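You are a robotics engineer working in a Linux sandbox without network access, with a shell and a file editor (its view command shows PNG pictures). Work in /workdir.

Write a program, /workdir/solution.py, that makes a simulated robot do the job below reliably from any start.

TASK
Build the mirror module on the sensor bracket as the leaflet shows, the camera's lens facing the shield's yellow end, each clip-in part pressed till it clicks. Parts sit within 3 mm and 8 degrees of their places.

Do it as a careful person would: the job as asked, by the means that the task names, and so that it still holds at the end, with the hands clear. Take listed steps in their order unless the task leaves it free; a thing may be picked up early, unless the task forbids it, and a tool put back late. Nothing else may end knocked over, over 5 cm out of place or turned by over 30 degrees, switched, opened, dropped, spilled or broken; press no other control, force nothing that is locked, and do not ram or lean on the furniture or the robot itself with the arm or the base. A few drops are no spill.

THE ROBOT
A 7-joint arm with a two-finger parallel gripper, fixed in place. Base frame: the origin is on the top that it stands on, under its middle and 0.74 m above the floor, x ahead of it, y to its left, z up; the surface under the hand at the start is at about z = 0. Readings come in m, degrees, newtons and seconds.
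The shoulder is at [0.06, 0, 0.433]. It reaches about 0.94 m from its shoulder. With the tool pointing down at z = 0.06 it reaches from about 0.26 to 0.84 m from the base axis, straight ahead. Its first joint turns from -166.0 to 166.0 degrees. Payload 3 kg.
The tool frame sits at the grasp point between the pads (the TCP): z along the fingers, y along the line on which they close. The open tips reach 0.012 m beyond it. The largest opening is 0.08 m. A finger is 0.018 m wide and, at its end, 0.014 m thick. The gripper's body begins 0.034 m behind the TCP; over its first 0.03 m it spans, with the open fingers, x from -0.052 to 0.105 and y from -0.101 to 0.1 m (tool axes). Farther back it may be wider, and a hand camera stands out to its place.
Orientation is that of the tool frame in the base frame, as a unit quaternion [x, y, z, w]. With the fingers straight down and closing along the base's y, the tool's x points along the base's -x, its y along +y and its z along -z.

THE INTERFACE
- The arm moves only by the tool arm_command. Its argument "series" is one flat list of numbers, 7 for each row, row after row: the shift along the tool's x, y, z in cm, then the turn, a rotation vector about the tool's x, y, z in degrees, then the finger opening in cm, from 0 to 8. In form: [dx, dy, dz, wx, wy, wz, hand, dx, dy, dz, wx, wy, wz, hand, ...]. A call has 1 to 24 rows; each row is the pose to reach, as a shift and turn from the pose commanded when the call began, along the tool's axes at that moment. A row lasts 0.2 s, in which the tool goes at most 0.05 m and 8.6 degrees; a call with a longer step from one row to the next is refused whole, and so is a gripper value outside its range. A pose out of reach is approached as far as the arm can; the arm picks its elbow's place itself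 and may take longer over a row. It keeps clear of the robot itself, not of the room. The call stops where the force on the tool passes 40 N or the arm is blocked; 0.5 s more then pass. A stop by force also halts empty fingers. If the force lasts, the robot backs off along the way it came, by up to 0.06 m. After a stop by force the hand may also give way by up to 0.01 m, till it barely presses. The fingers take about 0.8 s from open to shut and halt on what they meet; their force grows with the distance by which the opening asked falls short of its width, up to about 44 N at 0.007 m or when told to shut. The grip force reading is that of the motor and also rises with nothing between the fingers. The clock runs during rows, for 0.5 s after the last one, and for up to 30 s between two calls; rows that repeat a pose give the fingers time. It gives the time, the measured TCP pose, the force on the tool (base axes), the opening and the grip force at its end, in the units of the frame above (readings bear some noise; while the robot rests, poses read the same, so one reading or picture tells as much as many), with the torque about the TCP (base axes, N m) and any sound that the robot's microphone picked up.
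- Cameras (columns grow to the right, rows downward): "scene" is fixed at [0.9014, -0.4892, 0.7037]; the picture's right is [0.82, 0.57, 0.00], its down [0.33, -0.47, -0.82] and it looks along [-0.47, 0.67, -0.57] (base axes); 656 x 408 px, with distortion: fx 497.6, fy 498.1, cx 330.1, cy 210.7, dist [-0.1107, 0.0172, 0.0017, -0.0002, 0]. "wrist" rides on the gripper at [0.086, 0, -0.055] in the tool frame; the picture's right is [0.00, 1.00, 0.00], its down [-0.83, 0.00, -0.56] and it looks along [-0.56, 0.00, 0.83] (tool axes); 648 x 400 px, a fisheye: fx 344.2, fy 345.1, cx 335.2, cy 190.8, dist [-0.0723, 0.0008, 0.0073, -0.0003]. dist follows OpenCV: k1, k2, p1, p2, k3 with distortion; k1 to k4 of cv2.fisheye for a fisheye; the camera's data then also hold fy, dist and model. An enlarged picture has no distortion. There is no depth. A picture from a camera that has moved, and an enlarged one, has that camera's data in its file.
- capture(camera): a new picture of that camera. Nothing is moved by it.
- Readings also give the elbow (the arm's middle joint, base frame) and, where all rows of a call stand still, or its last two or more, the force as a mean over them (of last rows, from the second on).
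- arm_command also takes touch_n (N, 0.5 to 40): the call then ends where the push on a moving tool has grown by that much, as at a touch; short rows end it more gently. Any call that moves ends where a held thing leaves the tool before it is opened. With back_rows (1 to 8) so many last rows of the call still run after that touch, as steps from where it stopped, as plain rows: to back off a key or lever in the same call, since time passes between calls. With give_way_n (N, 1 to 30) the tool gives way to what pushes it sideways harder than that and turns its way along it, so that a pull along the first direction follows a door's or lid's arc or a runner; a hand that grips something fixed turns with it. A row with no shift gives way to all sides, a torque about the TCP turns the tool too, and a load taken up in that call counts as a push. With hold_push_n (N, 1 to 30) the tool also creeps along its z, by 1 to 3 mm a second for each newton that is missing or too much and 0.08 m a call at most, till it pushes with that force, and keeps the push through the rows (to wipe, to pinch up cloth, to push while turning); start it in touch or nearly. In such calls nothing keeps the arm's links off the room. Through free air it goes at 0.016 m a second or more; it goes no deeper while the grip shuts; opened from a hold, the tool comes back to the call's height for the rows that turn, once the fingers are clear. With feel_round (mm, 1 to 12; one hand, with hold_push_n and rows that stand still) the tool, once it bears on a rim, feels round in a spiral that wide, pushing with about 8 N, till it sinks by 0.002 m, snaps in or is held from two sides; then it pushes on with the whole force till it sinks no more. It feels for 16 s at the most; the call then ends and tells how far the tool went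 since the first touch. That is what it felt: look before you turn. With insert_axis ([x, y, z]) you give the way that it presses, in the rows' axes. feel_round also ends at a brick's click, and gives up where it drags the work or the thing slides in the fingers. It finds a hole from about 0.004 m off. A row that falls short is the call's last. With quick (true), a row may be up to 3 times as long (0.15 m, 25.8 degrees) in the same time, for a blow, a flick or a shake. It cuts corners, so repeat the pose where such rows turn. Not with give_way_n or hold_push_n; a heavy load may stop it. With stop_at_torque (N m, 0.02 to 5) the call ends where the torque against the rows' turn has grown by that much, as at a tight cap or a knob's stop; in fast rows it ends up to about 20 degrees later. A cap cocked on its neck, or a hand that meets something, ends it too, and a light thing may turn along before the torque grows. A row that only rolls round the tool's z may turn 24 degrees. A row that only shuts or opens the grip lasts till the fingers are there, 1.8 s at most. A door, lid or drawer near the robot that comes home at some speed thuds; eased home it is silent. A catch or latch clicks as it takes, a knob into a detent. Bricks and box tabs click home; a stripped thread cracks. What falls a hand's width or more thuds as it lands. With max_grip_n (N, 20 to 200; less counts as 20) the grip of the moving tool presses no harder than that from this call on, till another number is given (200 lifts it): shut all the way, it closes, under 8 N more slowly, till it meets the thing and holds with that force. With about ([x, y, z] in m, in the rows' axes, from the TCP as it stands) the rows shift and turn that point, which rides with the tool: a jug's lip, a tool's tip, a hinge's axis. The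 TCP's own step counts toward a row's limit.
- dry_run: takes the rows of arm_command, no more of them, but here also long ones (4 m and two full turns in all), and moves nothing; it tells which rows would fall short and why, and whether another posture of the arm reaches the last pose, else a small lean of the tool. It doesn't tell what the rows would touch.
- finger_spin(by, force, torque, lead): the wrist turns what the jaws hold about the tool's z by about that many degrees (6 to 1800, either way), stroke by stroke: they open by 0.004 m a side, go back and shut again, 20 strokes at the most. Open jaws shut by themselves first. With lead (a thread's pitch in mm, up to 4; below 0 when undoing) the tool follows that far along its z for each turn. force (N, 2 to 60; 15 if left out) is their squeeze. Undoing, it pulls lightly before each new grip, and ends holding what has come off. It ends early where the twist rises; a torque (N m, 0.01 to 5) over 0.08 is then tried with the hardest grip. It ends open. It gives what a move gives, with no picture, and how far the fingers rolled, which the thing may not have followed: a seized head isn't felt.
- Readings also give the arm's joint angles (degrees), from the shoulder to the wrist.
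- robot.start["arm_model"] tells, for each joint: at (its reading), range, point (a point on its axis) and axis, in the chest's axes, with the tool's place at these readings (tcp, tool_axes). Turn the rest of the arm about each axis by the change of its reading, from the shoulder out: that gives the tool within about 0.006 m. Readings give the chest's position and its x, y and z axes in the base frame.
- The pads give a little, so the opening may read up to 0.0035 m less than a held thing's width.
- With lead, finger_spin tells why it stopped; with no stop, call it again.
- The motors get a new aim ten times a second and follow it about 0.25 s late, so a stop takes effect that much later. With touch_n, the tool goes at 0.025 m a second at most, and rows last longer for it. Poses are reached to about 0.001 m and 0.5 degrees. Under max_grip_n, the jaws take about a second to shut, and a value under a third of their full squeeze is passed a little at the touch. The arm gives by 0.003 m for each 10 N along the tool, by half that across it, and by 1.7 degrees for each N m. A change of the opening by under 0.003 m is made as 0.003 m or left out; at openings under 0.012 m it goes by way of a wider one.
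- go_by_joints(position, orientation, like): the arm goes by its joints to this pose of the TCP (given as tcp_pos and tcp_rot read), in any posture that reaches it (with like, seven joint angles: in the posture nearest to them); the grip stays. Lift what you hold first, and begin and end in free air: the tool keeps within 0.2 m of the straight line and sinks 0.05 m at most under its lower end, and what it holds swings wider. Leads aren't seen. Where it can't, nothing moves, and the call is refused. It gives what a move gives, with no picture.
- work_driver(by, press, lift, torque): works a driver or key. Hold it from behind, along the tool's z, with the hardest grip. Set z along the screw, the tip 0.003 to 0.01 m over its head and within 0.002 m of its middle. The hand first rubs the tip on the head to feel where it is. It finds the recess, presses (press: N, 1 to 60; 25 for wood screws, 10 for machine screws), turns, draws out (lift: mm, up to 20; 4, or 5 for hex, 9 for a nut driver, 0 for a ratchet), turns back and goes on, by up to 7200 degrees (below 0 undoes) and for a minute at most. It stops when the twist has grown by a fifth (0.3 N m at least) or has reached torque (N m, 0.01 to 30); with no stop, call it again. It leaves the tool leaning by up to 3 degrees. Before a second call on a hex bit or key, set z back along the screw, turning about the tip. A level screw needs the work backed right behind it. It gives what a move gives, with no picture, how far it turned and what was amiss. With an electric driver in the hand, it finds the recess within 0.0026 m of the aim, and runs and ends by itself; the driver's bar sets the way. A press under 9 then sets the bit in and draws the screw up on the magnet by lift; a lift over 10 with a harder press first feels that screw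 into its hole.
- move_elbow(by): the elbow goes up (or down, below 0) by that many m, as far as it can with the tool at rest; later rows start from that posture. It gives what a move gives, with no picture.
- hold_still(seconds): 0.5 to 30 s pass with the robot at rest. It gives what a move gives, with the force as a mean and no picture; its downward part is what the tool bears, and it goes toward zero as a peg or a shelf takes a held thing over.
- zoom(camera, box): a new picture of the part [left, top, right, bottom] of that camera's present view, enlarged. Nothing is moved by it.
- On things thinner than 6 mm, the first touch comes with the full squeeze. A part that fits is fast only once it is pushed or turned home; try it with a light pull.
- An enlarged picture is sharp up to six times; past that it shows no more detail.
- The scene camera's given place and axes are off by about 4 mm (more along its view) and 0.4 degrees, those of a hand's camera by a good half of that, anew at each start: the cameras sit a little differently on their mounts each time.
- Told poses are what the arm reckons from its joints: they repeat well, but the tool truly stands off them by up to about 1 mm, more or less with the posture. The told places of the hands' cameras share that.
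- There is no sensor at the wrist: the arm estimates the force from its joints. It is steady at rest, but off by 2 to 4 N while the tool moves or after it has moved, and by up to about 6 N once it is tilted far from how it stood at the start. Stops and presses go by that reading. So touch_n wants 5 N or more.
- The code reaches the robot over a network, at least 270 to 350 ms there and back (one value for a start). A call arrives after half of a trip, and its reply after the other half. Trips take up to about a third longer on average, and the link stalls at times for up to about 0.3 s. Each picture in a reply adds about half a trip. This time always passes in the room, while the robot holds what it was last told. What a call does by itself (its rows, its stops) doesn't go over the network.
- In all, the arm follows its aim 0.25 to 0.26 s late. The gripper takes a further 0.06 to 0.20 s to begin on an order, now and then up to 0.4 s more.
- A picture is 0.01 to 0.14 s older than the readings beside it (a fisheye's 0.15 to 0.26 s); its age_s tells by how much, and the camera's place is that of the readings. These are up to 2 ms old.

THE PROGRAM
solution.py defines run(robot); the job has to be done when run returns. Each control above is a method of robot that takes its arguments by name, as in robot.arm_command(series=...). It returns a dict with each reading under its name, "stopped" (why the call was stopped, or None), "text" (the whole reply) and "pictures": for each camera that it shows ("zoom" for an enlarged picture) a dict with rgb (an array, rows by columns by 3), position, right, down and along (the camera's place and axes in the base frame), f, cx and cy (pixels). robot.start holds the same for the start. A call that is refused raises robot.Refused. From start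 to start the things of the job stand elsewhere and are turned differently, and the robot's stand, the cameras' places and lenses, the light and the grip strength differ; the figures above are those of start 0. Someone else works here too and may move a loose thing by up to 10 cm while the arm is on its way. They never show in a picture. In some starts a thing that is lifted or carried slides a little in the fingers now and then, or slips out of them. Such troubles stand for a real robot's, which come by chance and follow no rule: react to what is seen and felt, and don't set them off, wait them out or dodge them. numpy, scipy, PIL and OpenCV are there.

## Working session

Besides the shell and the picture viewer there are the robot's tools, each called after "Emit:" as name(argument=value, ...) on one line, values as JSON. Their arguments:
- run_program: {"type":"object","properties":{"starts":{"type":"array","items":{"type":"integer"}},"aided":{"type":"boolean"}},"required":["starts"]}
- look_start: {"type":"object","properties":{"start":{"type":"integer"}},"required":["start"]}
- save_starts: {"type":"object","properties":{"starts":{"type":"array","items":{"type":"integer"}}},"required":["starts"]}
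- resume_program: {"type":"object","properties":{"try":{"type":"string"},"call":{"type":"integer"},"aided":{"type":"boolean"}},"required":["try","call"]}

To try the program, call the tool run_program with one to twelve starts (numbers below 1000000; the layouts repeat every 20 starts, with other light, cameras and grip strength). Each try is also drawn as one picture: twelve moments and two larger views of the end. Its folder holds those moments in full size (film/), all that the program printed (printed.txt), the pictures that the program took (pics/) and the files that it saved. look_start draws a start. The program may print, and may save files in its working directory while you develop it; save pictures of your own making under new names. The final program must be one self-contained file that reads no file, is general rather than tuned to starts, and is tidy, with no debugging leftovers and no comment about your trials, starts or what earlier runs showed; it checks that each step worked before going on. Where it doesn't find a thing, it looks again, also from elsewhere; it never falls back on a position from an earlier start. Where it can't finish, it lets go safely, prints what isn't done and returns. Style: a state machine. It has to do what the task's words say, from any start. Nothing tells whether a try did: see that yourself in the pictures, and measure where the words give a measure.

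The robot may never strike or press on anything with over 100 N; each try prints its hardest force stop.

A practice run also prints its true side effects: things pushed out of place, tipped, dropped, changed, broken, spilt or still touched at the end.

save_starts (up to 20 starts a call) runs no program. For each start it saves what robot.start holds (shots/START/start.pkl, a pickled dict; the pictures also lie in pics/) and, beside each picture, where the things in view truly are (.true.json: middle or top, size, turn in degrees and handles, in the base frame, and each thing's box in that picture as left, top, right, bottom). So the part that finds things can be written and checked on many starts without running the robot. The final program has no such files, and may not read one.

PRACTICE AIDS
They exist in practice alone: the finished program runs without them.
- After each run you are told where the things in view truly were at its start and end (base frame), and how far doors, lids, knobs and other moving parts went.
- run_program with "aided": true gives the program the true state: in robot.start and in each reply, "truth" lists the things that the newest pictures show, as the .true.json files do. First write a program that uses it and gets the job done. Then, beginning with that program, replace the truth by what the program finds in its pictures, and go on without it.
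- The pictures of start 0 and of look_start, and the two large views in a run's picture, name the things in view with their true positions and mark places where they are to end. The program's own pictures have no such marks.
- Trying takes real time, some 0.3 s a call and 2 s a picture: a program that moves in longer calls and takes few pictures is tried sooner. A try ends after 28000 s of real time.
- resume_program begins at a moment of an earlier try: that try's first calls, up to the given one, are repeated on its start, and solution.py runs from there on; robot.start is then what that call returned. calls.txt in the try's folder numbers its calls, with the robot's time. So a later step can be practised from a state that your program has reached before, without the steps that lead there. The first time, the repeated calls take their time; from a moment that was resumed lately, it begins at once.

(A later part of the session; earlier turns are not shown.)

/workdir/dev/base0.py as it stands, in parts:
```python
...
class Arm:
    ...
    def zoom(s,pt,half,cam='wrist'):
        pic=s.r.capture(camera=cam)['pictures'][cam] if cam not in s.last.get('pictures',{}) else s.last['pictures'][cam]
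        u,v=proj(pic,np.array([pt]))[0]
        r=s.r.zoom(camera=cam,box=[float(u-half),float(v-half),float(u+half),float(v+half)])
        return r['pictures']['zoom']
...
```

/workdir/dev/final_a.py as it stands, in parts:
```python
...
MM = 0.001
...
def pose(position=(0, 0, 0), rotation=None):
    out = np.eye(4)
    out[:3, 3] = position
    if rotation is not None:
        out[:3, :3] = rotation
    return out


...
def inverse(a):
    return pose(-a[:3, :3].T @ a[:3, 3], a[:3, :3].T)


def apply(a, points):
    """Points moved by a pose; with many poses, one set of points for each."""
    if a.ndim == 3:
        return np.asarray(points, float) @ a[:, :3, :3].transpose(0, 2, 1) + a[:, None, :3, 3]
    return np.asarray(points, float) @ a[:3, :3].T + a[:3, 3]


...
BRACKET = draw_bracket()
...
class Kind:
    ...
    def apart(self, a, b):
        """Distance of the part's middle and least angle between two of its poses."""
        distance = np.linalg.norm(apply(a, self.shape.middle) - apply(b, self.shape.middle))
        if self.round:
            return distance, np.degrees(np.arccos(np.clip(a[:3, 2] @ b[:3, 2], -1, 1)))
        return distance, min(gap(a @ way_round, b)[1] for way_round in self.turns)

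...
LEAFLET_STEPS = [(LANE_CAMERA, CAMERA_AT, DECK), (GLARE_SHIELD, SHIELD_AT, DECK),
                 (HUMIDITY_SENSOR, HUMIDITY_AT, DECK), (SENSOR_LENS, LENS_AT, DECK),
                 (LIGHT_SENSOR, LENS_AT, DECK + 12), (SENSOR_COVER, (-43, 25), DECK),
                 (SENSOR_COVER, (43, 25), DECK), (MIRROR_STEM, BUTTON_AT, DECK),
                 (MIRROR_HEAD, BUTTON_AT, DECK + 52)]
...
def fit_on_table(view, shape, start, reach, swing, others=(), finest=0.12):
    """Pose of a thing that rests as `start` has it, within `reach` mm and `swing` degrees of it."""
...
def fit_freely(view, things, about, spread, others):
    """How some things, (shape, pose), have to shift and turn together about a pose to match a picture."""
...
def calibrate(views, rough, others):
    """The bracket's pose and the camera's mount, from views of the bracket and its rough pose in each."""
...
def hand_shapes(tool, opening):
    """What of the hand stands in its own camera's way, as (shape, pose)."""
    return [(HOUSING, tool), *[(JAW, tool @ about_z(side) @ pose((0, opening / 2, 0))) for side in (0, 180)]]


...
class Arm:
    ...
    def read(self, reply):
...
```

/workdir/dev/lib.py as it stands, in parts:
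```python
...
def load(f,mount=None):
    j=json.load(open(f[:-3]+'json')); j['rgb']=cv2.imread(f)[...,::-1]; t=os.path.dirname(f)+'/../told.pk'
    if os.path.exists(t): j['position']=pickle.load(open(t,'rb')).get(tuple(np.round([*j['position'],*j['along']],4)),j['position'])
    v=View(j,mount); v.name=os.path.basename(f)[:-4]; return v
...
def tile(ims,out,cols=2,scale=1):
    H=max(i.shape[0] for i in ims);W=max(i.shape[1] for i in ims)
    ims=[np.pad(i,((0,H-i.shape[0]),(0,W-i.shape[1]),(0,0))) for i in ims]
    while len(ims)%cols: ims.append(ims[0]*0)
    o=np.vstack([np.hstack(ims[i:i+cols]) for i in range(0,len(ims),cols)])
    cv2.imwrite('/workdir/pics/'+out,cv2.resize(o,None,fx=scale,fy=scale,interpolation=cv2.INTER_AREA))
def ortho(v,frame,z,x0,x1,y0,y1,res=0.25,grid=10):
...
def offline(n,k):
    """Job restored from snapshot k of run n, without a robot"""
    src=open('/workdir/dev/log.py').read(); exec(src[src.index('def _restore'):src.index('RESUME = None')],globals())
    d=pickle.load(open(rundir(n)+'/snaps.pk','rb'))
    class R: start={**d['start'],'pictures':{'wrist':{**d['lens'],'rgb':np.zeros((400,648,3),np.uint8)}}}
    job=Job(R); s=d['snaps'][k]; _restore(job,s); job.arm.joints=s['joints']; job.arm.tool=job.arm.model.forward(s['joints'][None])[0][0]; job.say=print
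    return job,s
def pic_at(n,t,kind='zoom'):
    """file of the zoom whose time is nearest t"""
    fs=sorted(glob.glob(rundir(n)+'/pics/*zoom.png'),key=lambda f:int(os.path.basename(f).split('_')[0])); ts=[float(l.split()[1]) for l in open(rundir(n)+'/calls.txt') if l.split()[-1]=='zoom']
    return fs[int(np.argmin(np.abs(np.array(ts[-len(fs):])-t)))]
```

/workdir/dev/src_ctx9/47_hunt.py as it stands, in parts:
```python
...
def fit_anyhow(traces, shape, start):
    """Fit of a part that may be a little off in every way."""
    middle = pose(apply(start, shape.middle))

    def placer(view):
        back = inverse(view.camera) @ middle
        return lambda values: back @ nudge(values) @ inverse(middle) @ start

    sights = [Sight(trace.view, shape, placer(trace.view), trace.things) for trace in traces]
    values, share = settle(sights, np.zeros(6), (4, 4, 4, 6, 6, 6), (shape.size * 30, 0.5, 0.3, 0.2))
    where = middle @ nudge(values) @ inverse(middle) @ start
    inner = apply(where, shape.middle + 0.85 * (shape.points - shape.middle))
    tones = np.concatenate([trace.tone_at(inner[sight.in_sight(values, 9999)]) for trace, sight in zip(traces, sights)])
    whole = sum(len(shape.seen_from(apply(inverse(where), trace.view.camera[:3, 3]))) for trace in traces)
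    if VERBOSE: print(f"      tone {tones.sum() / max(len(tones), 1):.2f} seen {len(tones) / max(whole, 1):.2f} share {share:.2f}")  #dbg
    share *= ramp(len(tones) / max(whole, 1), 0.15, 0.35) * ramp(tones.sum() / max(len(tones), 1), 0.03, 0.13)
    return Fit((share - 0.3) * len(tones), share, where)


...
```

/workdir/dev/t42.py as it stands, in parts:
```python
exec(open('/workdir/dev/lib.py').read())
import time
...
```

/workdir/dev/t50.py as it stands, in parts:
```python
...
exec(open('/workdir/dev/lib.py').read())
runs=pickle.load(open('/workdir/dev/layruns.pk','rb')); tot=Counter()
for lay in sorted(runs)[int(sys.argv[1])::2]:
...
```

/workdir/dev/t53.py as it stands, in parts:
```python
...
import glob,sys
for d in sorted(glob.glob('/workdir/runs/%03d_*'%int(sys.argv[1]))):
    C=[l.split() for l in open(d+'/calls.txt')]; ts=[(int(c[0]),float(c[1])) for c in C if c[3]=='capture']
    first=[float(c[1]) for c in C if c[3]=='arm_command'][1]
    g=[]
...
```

View /workdir/pics/inner.png

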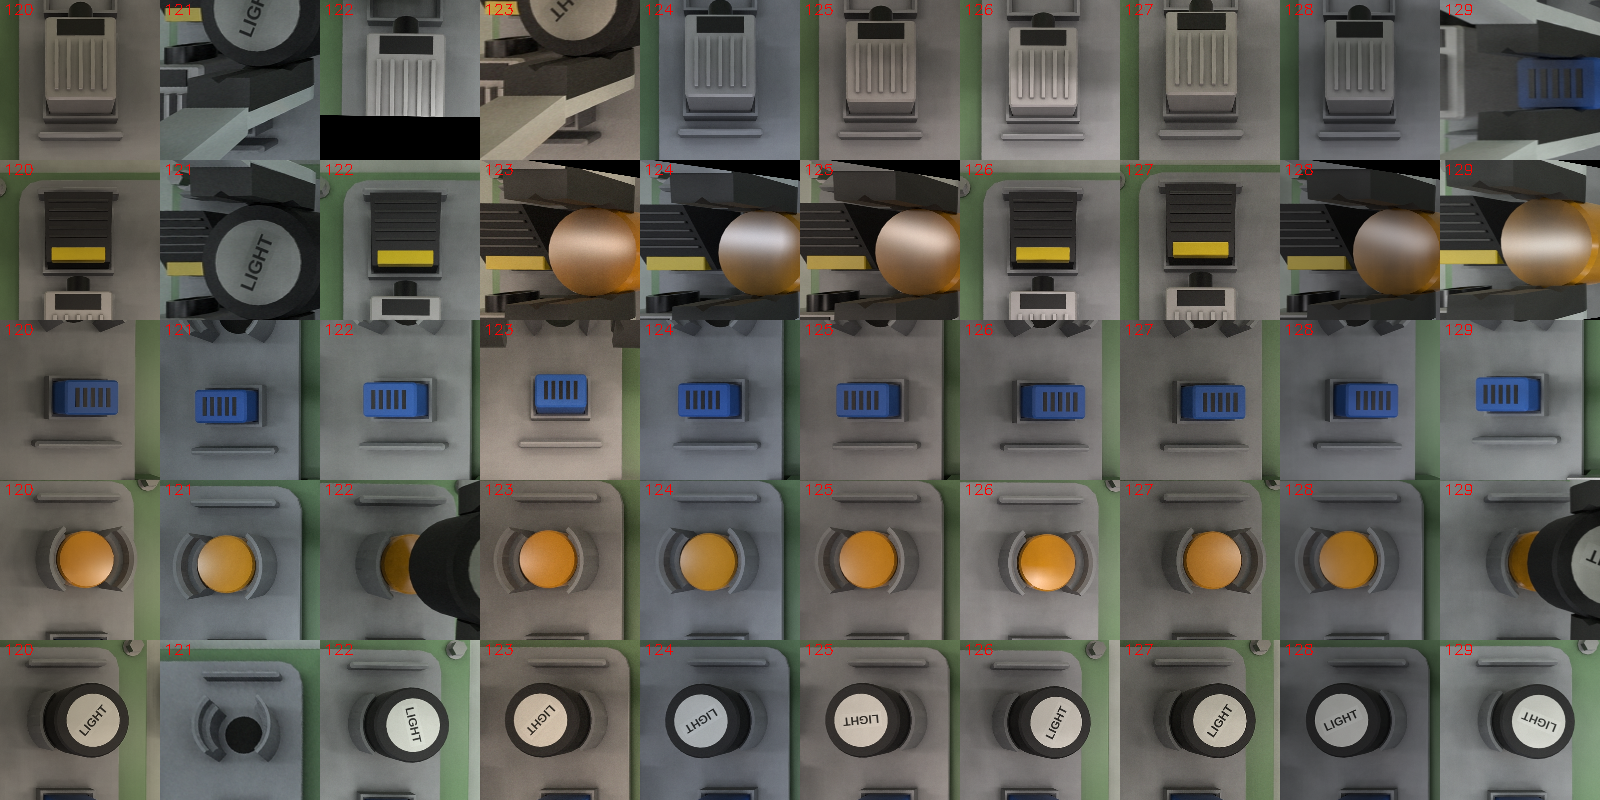

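```bash
cd /workdir; cat > dev/t52.py <<'E'
# each inner part against its seat, in its check picture, with the try's own calibration
exec(open('/workdir/dev/lib.py').read())
runs=pickle.load(open('/workdir/dev/layruns.pk','rb')); ims=[]
ds=sorted(glob.glob('runs/%03d_*'%int(sys.argv[1])))
for d in ds:
    s=int(d.split('start')[1]); job=offline(runs[s%20],0)[0]; B=job.room.bracket; row=[]
    F=sorted(glob.glob(d+'/pics/*zoom.png')); V=[load(f) for f in F[:3]]
    hands=[hand_shapes(v.camera@inverse(job.eyes.place),0.08) for v in V]
    B,mount,share=calibrate(V,[fit_on_table(v,BRACKET,B,8,3,h,0.4)[0] for v,h in zip(V,hands)],hands)
    seats=[(k.shape,B@pose(np.r_[at,h]*MM)) for k,at,h in LEAFLET_STEPS[:5]]
    calls=[l.split()[3] for l in open(d+'/calls.txt')]
    # a check picture follows a run of arm_commands (press, let go, rise)
    V=[load(f,mount) for f in F]; V=[v for v in V for n in [int(v.name.split('_')[0])] if calls[n-6:n-1]==['arm_command']*5]
    for i,(a,w) in enumerate(seats):
        best=(0,None)
        for v in V:
            loc=apply(inverse(v.camera),w[None,:3,3]); tool=v.camera@inverse(job.eyes.place@mount)
            if not 0.03<loc[0,2]<0.3 or np.linalg.norm((tool-w)[:2,3])>0.03: continue
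            b,qb=fit_freely(v,[(BRACKET,B),*seats[:i]],w,(1,1,1,.15,.15,.2),[(a,w)]); T=b@inverse(w)
            r,q=fit_freely(v,[(a,b)],b,(1.5,1.5,2,2,2,3),[(BRACKET,T@B)]+[(a2,T@w2) for a2,w2 in seats[:i]])
            if q>best[0]: best=(q,v,b,LEAFLET_STEPS[i][0].apart(r,b),qb)
        q,v,b,g,qb=best; row.append(f'{qb:.2f},{q:.2f} {g[0]*1000:.1f}mm/{g[1]:.1f}')
        im=ortho(v,b,0.012,-48,48,-48,48,0.6,0); cv2.putText(im,str(s),(3,14),0,0.5,(0,0,255),1); ims.append((i,im))
    print(s,f'{share:.2f}',' | '.join(row),flush=True)
tile([im for k in range(5) for i,im in ims if i==k],'inner.png',len(ds))
E
OMP_NUM_THREADS=1 python3 dev/t52.py 41
```

```text
Traceback (most recent call last):
  File "/workdir/dev/t52.py", line 22, in <module>
    q,v,b,g,qb=best; row.append(f'{qb:.2f},{q:.2f} {g[0]*1000:.1f}mm/{g[1]:.1f}')
    ^^^^^^^^^^
ValueError: not enough values to unpack (expected 5, got 2)
```

View /workdir/pics/inner.png

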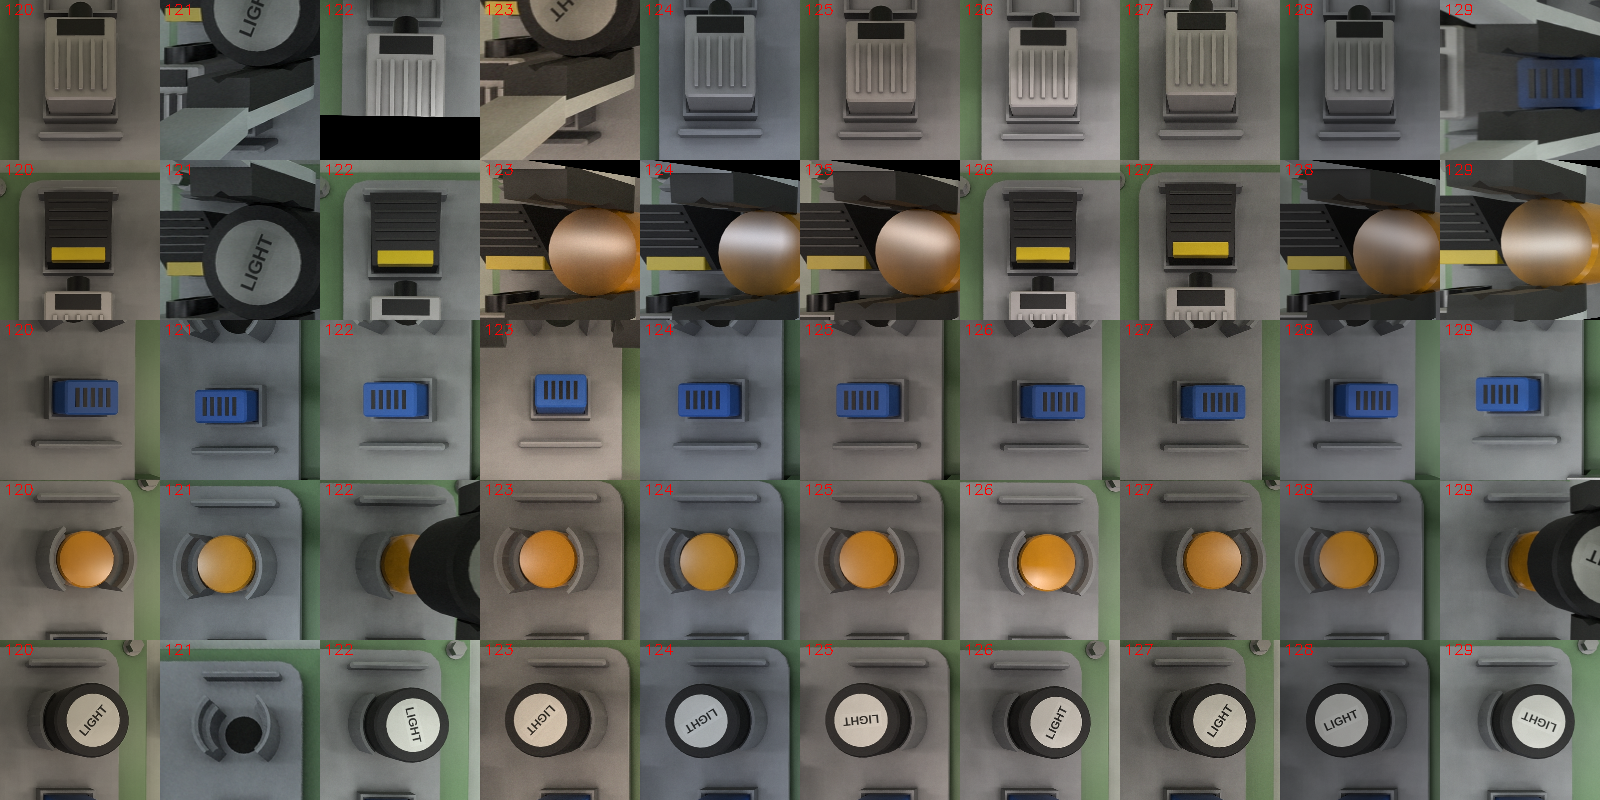

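```bash
cd /workdir && cmp solution.py dev/final_a.py && echo same && cat dev/t52.py && ls; ls runs 2>/dev/null | tail -3
```

```text
same
# each inner part against its seat, in its check picture, with the try's own calibration
exec(open('/workdir/dev/lib.py').read())
runs=pickle.load(open('/workdir/dev/layruns.pk','rb')); ims=[]
ds=sorted(glob.glob('runs/%03d_*'%int(sys.argv[1])))
for d in ds:
    s=int(d.split('start')[1]); job=offline(runs[s%20],0)[0]; B=job.room.bracket; row=[]
    F=sorted(glob.glob(d+'/pics/*zoom.png')); V=[load(f) for f in F[:3]]
    hands=[hand_shapes(v.camera@inverse(job.eyes.place),0.08) for v in V]
    B,mount,share=calibrate(V,[fit_on_table(v,BRACKET,B,8,3,h,0.4)[0] for v,h in zip(V,hands)],hands)
    seats=[(k.shape,B@pose(np.r_[at,h]*MM)) for k,at,h in LEAFLET_STEPS[:5]]
    calls=[l.split()[3] for l in open(d+'/calls.txt')]
    # a check picture follows a run of arm_commands (press, let go, rise)
    V=[load(f,mount) for f in F]; V=[v for v in V for n in [int(v.name.split('_')[0])] if calls[n-6:n-1]==['arm_command']*5]
    for i,(a,w) in enumerate(seats):
        best=(0,None)
        for v in V:
            loc=apply(inverse(v.camera),w[None,:3,3]); tool=v.camera@inverse(job.eyes.place@mount)
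            if not 0.03<loc[0,2]<0.3 or np.linalg.norm((tool-w)[:2,3])>0.03: continue
            b,qb=fit_freely(v,[(BRACKET,B),*seats[:i]],w,(1,1,1,.15,.15,.2),[(a,w)]); T=b@inverse(w)
            r,q=fit_freely(v,[(a,b)],b,(1.5,1.5,2,2,2,3),[(BRACKET,T@B)]+[(a2,T@w2) for a2,w2 in seats[:i]])
            if q>best[0]: best=(q,v,b,LEAFLET_STEPS[i][0].apart(r,b),qb)
        q,v,b,g,qb=best; row.append(f'{qb:.2f},{q:.2f} {g[0]*1000:.1f}mm/{g[1]:.1f}')
        im=ortho(v,b,0.012,-48,48,-48,48,0.6,0); cv2.putText(im,str(s),(3,14),0,0.5,(0,0,255),1); ims.append((i,im))
    print(s,f'{share:.2f}',' | '.join(row),flush=True)
tile([im for k in range(5) for i,im in ims if i==k],'inner.png',len(ds))
__pycache__
dev
mont.py
pics
runs
shots
solution.py
src
start0
041_start127
041_start128
041_start129
```

```bash
cd /workdir && cat dev/lib.py && cat dev/t53.py
```

```text
import glob, json, os, sys, pickle
for _f in sorted(glob.glob('/workdir/src/*.py')):
    exec(compile(open(_f).read(),_f,'exec'),globals())
np.set_printoptions(precision=3,suppress=True,linewidth=170)
def rundir(n): return glob.glob(f"/workdir/runs/{n:03d}_*" if isinstance(n,int) else "/workdir/runs/%03d_start%s"%(int(n.split(".")[0]),n.split(".")[1]))[0]
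def load(f,mount=None):
    j=json.load(open(f[:-3]+'json')); j['rgb']=cv2.imread(f)[...,::-1]; t=os.path.dirname(f)+'/../told.pk'
    if os.path.exists(t): j['position']=pickle.load(open(t,'rb')).get(tuple(np.round([*j['position'],*j['along']],4)),j['position'])
    v=View(j,mount); v.name=os.path.basename(f)[:-4]; return v
def views(n,kind='zoom',mount=None): return [load(f,mount) for f in sorted(glob.glob(f'{rundir(n)}/pics/*{kind}.png'))]
def draw(sights,values,scale=1,img=None,col=(0,0,255)):
    v=sights[0].view
    im=cv2.resize(v.rgb[...,::-1],None,fx=scale,fy=scale,interpolation=cv2.INTER_CUBIC) if img is None else img
    for s in sights:
        uv=s.pixels(values,s.in_sight(values,5000))
        for u,w in (uv+0.5)*scale-0.5: cv2.circle(im,(int(u*16),int(w*16)),12,col,-1,cv2.LINE_AA,4)
    return im
def tile(ims,out,cols=2,scale=1):
    H=max(i.shape[0] for i in ims);W=max(i.shape[1] for i in ims)
    ims=[np.pad(i,((0,H-i.shape[0]),(0,W-i.shape[1]),(0,0))) for i in ims]
    while len(ims)%cols: ims.append(ims[0]*0)
    o=np.vstack([np.hstack(ims[i:i+cols]) for i in range(0,len(ims),cols)])
    cv2.imwrite('/workdir/pics/'+out,cv2.resize(o,None,fx=scale,fy=scale,interpolation=cv2.INTER_AREA))
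def ortho(v,frame,z,x0,x1,y0,y1,res=0.25,grid=10):
    xs=np.arange(x0,x1,res);ys=np.arange(y1,y0,-res);X,Y=np.meshgrid(xs,ys)
    uv=v.project(apply(frame,np.c_[X.ravel(),Y.ravel(),np.full(X.size,z)]*MM)).reshape(*X.shape,2)
    im=cv2.remap(v.rgb[...,::-1].copy(),uv.astype(np.float32),None,cv2.INTER_LINEAR)
    if grid:
        for x in np.arange(np.ceil(x0/grid)*grid,x1,grid):
            cv2.putText(im,f'{x:.0f}',(int((x-x0)/res)-6,10),0,0.33,(0,0,255),1)
            for y in np.arange(np.ceil(y0/grid)*grid,y1,grid): cv2.circle(im,(int(round((x-x0)/res)),int(round((y1-y)/res))),1,(0,0,255),-1)
        for y in np.arange(np.ceil(y0/grid)*grid,y1,grid): cv2.putText(im,f'{y:.0f}',(0,int((y1-y)/res)+3),0,0.33,(0,0,255),1)
    return im
class DimSight(Sight):
    """values = [... , dims deltas]; basis: d corners / d dim"""
    def __init__(s,view,shape,place,basis,n0,**k):
        super().__init__(view,shape,place,**k); s.basis=basis; s.n0=n0
    def pixels(s,values,index):
        c=s.shape.corners+np.tensordot(values[s.n0:s.n0+len(s.basis)],s.basis,1) if len(s.basis) else s.shape.corners
        e=s.shape.ends[index];f=s.shape.share[index]
        return s.view.pixels(apply(s.place(values),c[e[:,0]]*(1-f)+c[e[:,1]]*f))
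def dimfit(build,dims,free,V,placer,vals,spread,widths,step=1.2,dspread=2,others=()):
    vals=np.array(vals,float);n0=len(vals)
    def corners(d):
        so,ma=build(d); return np.vstack([*so,*ma])*MM
    for w in widths:
        sh=Shape(*build(dims),step=step)
        basis=np.array([(corners({**dims,k:dims[k]+0.01})-corners(dims))/0.01 for k in free])
        S=[DimSight(v,sh,placer(v,i),basis,n0,others=others) for i,v in enumerate(V)]
        x,share=settle(S,np.r_[vals,np.zeros(len(free))],np.r_[spread,np.full(len(free),dspread)],(w,))
        vals=x[:n0]
        for k,d in zip(free,x[n0:]): dims[k]+=d
    sh=Shape(*build(dims),step=step)
    print('share %.2f'%share,vals[:12],{k:round(float(dims[k]),2) for k in free})
    return vals,[Sight(v,sh,placer(v,i),others=others) for i,v in enumerate(V)]
def offline(n,k):
    """Job restored from snapshot k of run n, without a robot"""
    src=open('/workdir/dev/log.py').read(); exec(src[src.index('def _restore'):src.index('RESUME = None')],globals())
    d=pickle.load(open(rundir(n)+'/snaps.pk','rb'))
    class R: start={**d['start'],'pictures':{'wrist':{**d['lens'],'rgb':np.zeros((400,648,3),np.uint8)}}}
    job=Job(R); s=d['snaps'][k]; _restore(job,s); job.arm.joints=s['joints']; job.arm.tool=job.arm.model.forward(s['joints'][None])[0][0]; job.say=print
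    return job,s
def pic_at(n,t,kind='zoom'):
    """file of the zoom whose time is nearest t"""
    fs=sorted(glob.glob(rundir(n)+'/pics/*zoom.png'),key=lambda f:int(os.path.basename(f).split('_')[0])); ts=[float(l.split()[1]) for l in open(rundir(n)+'/calls.txt') if l.split()[-1]=='zoom']
    return fs[int(np.argmin(np.abs(np.array(ts[-len(fs):])-t)))]
# searches after the first survey: calls with wide captures, grouped
import glob,sys
for d in sorted(glob.glob('/workdir/runs/%03d_*'%int(sys.argv[1]))):
    C=[l.split() for l in open(d+'/calls.txt')]; ts=[(int(c[0]),float(c[1])) for c in C if c[3]=='capture']
    first=[float(c[1]) for c in C if c[3]=='arm_command'][1]
    g=[]
    for n,t in ts:
        if t>first and (not g or t-g[-1][-1][1]>25): g.append([(n,t)])
        elif t>first: g[-1].append((n,t))
    print(d.split('start')[1],[(x[0],len(x)) for x in g])
```

```bash
cd /workdir && d=runs/041_start120; ls $d; ls $d/pics | head -40; head -50 $d/calls.txt; ls $d/pics | wc -l; wc -l $d/calls.txt; grep -c zoom $d/calls.txt; ls $d/pics/*zoom.png | wc -l
```

```text
calls.txt
film
film.png
pics
printed.txt
solution.py
000_scene.json
000_scene.png
000_wrist.json
000_wrist.png
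002_scene.json
002_scene.png
006_wrist.json
006_wrist.png
010_zoom.json
010_zoom.png
014_zoom.json
014_zoom.png
019_zoom.json
019_zoom.png
025_wrist.json
025_wrist.png
026_zoom.json
026_zoom.png
027_zoom.json
027_zoom.png
029_zoom.json
029_zoom.png
030_zoom.json
030_zoom.png
032_zoom.json
032_zoom.png
033_zoom.json
033_zoom.png
034_zoom.json
034_zoom.png
040_wrist.json
040_wrist.png
041_zoom.json
041_zoom.png
042_zoom.json
042_zoom.png
044_zoom.json
044_zoom.png
048_wrist.json
048_wrist.png
1 1.9 s arm_command
2 2.2 s capture
3 6.1 s go_by_joints
4 7.4 s hold_still
5 7.8 s capture
6 13.1 s go_by_joints
7 14.7 s hold_still
8 15.0 s zoom
9 18.8 s go_by_joints
10 20.1 s hold_still
11 20.5 s zoom
12 24.1 s go_by_joints
13 27.5 s go_by_joints
14 28.8 s hold_still
15 29.1 s zoom
16 33.0 s go_by_joints
17 36.3 s go_by_joints
18 37.7 s hold_still
19 38.1 s capture
20 40.1 s zoom
21 47.3 s zoom
22 49.2 s zoom
23 52.4 s zoom
24 54.6 s zoom
25 56.4 s zoom
26 57.9 s zoom
27 62.5 s go_by_joints
28 65.4 s go_by_joints
29 66.7 s hold_still
30 67.1 s capture
31 69.0 s zoom
32 72.3 s zoom
33 73.9 s zoom
34 77.9 s go_by_joints
35 79.4 s hold_still
36 79.8 s capture
37 83.9 s go_by_joints
38 85.3 s hold_still
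39 85.7 s capture
40 86.4 s zoom
41 90.2 s go_by_joints
42 93.4 s go_by_joints
43 94.8 s hold_still
44 95.2 s capture
45 97.2 s arm_command
46 100.0 s go_by_joints
47 102.7 s go_by_joints
48 104.0 s hold_still
49 104.4 s zoom
50 106.9 s arm_command
138
332 runs/041_start120/calls.txt
60
60
```

```bash
cd /workdir && awk '{printf "%s:%s ", $1, substr($4,1,4)}' runs/041_start120/calls.txt; echo; cat runs/041_start120/printed.txt; grep -n "def check_seat" -A48 solution.py
```

```text
1:arm_ 2:capt 3:go_b 4:hold 5:capt 6:go_b 7:hold 8:zoom 9:go_b 10:hold 11:zoom 12:go_b 13:go_b 14:hold 15:zoom 16:go_b 17:go_b 18:hold 19:capt 20:zoom 21:zoom 22:zoom 23:zoom 24:zoom 25:zoom 26:zoom 27:go_b 28:go_b 29:hold 30:capt 31:zoom 32:zoom 33:zoom 34:go_b 35:hold 36:capt 37:go_b 38:hold 39:capt 40:zoom 41:go_b 42:go_b 43:hold 44:capt 45:arm_ 46:go_b 47:go_b 48:hold 49:zoom 50:arm_ 51:arm_ 52:arm_ 53:arm_ 54:go_b 55:hold 56:arm_ 57:zoom 58:zoom 59:arm_ 60:arm_ 61:arm_ 62:arm_ 63:arm_ 64:arm_ 65:arm_ 66:arm_ 67:arm_ 68:zoom 69:arm_ 70:go_b 71:go_b 72:hold 73:zoom 74:arm_ 75:arm_ 76:arm_ 77:arm_ 78:go_b 79:hold 80:arm_ 81:zoom 82:arm_ 83:arm_ 84:arm_ 85:arm_ 86:arm_ 87:go_b 88:hold 89:zoom 90:arm_ 91:arm_ 92:arm_ 93:arm_ 94:go_b 95:go_b 96:hold 97:arm_ 98:zoom 99:zoom 100:arm_ 101:arm_ 102:arm_ 103:arm_ 104:arm_ 105:arm_ 106:arm_ 107:arm_ 108:arm_ 109:zoom 110:arm_ 111:go_b 112:hold 113:zoom 114:arm_ 115:arm_ 116:arm_ 117:arm_ 118:go_b 119:hold 120:arm_ 121:zoom 122:zoom 123:arm_ 124:arm_ 125:arm_ 126:arm_ 127:arm_ 128:arm_ 129:arm_ 130:arm_ 131:arm_ 132:arm_ 133:zoom 134:arm_ 135:go_b 136:hold 137:zoom 138:arm_ 139:arm_ 140:arm_ 141:arm_ 142:go_b 143:hold 144:arm_ 145:zoom 146:zoom 147:arm_ 148:arm_ 149:arm_ 150:arm_ 151:arm_ 152:arm_ 153:zoom 154:arm_ 155:go_b 156:hold 157:zoom 158:arm_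 159:arm_ 160:arm_ 161:arm_ 162:go_b 163:hold 164:arm_ 165:zoom 166:zoom 167:arm_ 168:arm_ 169:arm_ 170:arm_ 171:arm_ 172:arm_ 173:arm_ 174:arm_ 175:arm_ 176:zoom 177:arm_ 178:go_b 179:go_b 180:hold 181:zoom 182:arm_ 183:arm_ 184:arm_ 185:arm_ 186:go_b 187:hold 188:arm_ 189:zoom 190:zoom 191:arm_ 192:arm_ 193:arm_ 194:arm_ 195:arm_ 196:arm_ 197:arm_ 198:arm_ 199:arm_ 200:zoom 201:arm_ 202:go_b 203:go_b 204:hold 205:zoom 206:arm_ 207:arm_ 208:arm_ 209:arm_ 210:arm_ 211:arm_ 212:arm_ 213:arm_ 214:zoom 215:arm_ 216:go_b 217:go_b 218:hold 219:zoom 220:arm_ 221:arm_ 222:arm_ 223:arm_ 224:go_b 225:go_b 226:hold 227:arm_ 228:zoom 229:zoom 230:arm_ 231:arm_ 232:arm_ 233:arm_ 234:arm_ 235:arm_ 236:arm_ 237:arm_ 238:arm_ 239:zoom 240:arm_ 241:go_b 242:go_b 243:hold 244:zoom 245:arm_ 246:arm_ 247:arm_ 248:arm_ 249:go_b 250:hold 251:arm_ 252:zoom 253:arm_ 254:arm_ 255:arm_ 256:arm_ 257:arm_ 258:go_b 259:hold 260:zoom 261:arm_ 262:arm_ 263:arm_ 264:arm_ 265:go_b 266:go_b 267:hold 268:arm_ 269:zoom 270:arm_ 271:arm_ 272:arm_ 273:arm_ 274:go_b 275:hold 276:zoom 277:arm_ 278:arm_ 279:arm_ 280:arm_ 281:go_b 282:hold 283:arm_ 284:zoom 285:zoom 286:arm_ 287:arm_ 288:arm_ 289:arm_ 290:arm_ 291:arm_ 292:arm_ 293:arm_ 294:arm_ 295:zoom 296:arm_ 297:go_b 298:hold 299:zoom 300:arm_ 301:arm_ 302:arm_ 303:arm_ 304:go_b 305:hold 306:arm_ 307:zoom 308:zoom 309:arm_ 310:arm_ 311:arm_ 312:arm_ 313:arm_ 314:arm_ 315:arm_ 316:arm_ 317:zoom 318:zoom 319:arm_ 320:arm_ 321:arm_ 322:arm_ 323:arm_ 324:arm_ 325:arm_ 326:arm_ 327:arm_ 328:arm_ 329:arm_ 330:arm_ 331:zoom 332:arm_ 
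The mirror module is built.
2345:    def check_seat(self):
2346-        """Sees whether the part is home, lies loose in its seat or is somewhere else."""
2347-        part, kind, seat = self.part, self.part.kind, self.move.put.where
2348-        view = self.eyes.close(np.vstack([apply(seat, kind.shape.hull), apply(seat, level(oblong(0.1, 0.1), 0))]))
2349-        seat, others = self.seat_in(view, seat, [(kind.shape, seat)]), self.room.shapes(part) + self.eyes.hand()
2350-        heights = (0,) if self.arm.clicks > 0 else np.arange(0, kind.depth, 2.5 * MM)
2351-        fits = [fit_freely(view, [(kind.shape, guess)], guess, (0.5, 0.5, 3, 2, 2, 1), others)
2352-                for guess in (raised(seat, height) for height in heights)]
2353-        where, share = max(fits, key=lambda fit: fit[1])
2354-        if share > HELD and self.is_home(where):
2355-            return self.next_step
2356-        if share > HELD and kind.alike(where, seat, kind.depth, 6) and self.count("press the part home", 9) % 3:
2357-            part.where = where
2358-            return self.press_on
2359-        part.fallen = True
2360-        return lambda: self.examine(part, apply(seat, kind.shape.middle), 0.02)
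2361-
2362-    def press_on(self):
2363-        """Presses a part that lies loose in its seat with the shut fingertips."""
2364-        arm, part = self.arm, self.part
2365-        stop = self.planner.press_stop(part)
2366-        if stop is None:
2367-            return self.check_seat
2368-        above = pose(stop.way) @ stop.tool
2369-        arm.jaws(0)
2370-        if self.travel(stop.joints) and arm.line(above) and arm.line(stop.tool, touch_n=TOUCH):
2371-            self.bear_down(raised(stop.tool, (self.seat() - part.where)[2, 3] - HOVER), PRESS)
2372-            arm.line(stop.tool)
2373-            arm.line(above)
2374-        else:
2375-            self.planner.refused.append(stop.tool)
2376-        return self.check_seat
2377-
2378-    def next_step(self):
2379-        """Counts the part as fitted."""
2380-        self.part.where, self.part.seated, self.part.fallen = self.seat(), True, False
2381-        self.part, self.step, self.arm.clicks = None, self.step + 1, 0
2382-        if self.step == len(LEAFLET_STEPS):
2383-            return self.withdraw
2384-        return self.survey if self.missing() else self.choose
2385-
2386-    def set_down(self):
2387-        """Puts the part on the bench, to take it again with another grip."""
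2388-        arm, part, put = self.arm, self.part, self.move.put
2389-        goal = put.where @ inverse(self.in_hand)
2390-        arm.line(pose(unit(put.way) * 6 * MM) @ goal, touch_n=TOUCH)
2391-        arm.line(raised(goal, -2 * MM), 0.002, touch_n=5)
2392-        if not self.holds():
2393-            return self.lost
```

```bash
cd /workdir && python3 - <<'E'
s=open('dev/t52.py').read()
old=s[s.index("    V=[load(f,mount) for f in F]; V=[v"):s.index("    for i,(a,w) in enumerate(seats):")]
new="""    Z=[i for i,c in enumerate(calls) if c=='zoom']; assert len(Z)==len(F)
    V=[load(f,mount) for f,n in zip(F,Z) if calls[n-5:n]==['arm_command']*5]
"""
s=s.replace(old,new).replace("F=sorted(glob.glob(d+'/pics/*zoom.png'))","F=sorted(glob.glob(d+'/pics/*zoom.png'),key=lambda f:int(os.path.basename(f).split('_')[0]))").replace(">0.03: continue",">0.09: continue")
s=s.replace("        q,v,b,g,qb=best;","        if best[1] is None: row.append('no view'); ims.append((i,np.zeros((160,160,3),np.uint8))); continue\n        q,v,b,g,qb=best;")
open('dev/t52.py','w').write(s)
E
time OMP_NUM_THREADS=1 python3 dev/t52.py 41; ls -l pics/inner.png
```

```text
120 0.72 0.59,0.92 0.4mm/0.3 | 0.72,0.86 0.2mm/0.1 | 0.77,0.96 0.1mm/0.3 | 0.84,0.84 0.4mm/0.3 | 0.82,0.89 0.6mm/0.5
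121 0.77 0.62,0.90 0.2mm/0.2 | 0.69,0.94 1.2mm/0.5 | 0.79,0.96 0.1mm/0.3 | 0.84,0.81 1.1mm/0.2 | 0.77,0.88 0.5mm/0.4
122 0.75 0.61,0.90 0.3mm/0.5 | 0.67,0.79 0.0mm/0.4 | 0.78,0.89 0.2mm/0.5 | 0.83,0.69 0.5mm/0.2 | 0.83,0.87 0.6mm/0.5
123 0.75 0.61,0.90 0.3mm/0.3 | 0.68,0.93 1.3mm/0.4 | 0.78,0.95 0.1mm/0.2 | 0.84,0.80 0.7mm/0.1 | 0.78,0.86 0.6mm/0.3
124 0.73 0.75,0.82 0.3mm/0.2 | 0.70,0.91 1.2mm/0.3 | 0.81,0.96 0.1mm/0.2 | 0.87,0.80 0.8mm/0.4 | 0.78,0.86 0.5mm/0.3
125 0.74 0.58,0.89 0.4mm/0.2 | 0.64,0.94 1.3mm/0.3 | 0.77,0.95 0.2mm/0.1 | 0.84,0.82 0.4mm/0.2 | 0.75,0.89 0.5mm/0.4
126 0.77 0.65,0.94 0.1mm/0.1 | 0.69,0.85 0.2mm/0.2 | 0.74,0.96 0.5mm/0.2 | 0.84,0.78 0.7mm/0.2 | 0.86,0.90 0.6mm/0.4
127 0.78 0.67,0.93 0.1mm/0.1 | 0.67,0.86 0.1mm/0.1 | 0.80,0.96 0.2mm/0.2 | 0.86,0.80 0.3mm/0.2 | 0.83,0.87 0.6mm/0.4
128 0.74 0.63,0.89 0.4mm/0.4 | 0.67,0.91 1.4mm/0.2 | 0.74,0.95 0.6mm/0.3 | 0.83,0.79 0.3mm/0.2 | 0.76,0.85 0.6mm/0.4
129 0.67 0.66,0.87 0.4mm/0.5 | 0.77,0.86 1.0mm/0.6 | 0.77,0.92 0.1mm/0.1 | 0.83,0.77 0.7mm/0.1 | 0.86,0.86 0.8mm/0.6
-rw-r--r-- 1 agent agent 1471721 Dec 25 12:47 pics/inner.png
real	0m42.425s
user	0m42.127s
sys	0m0.268s
```

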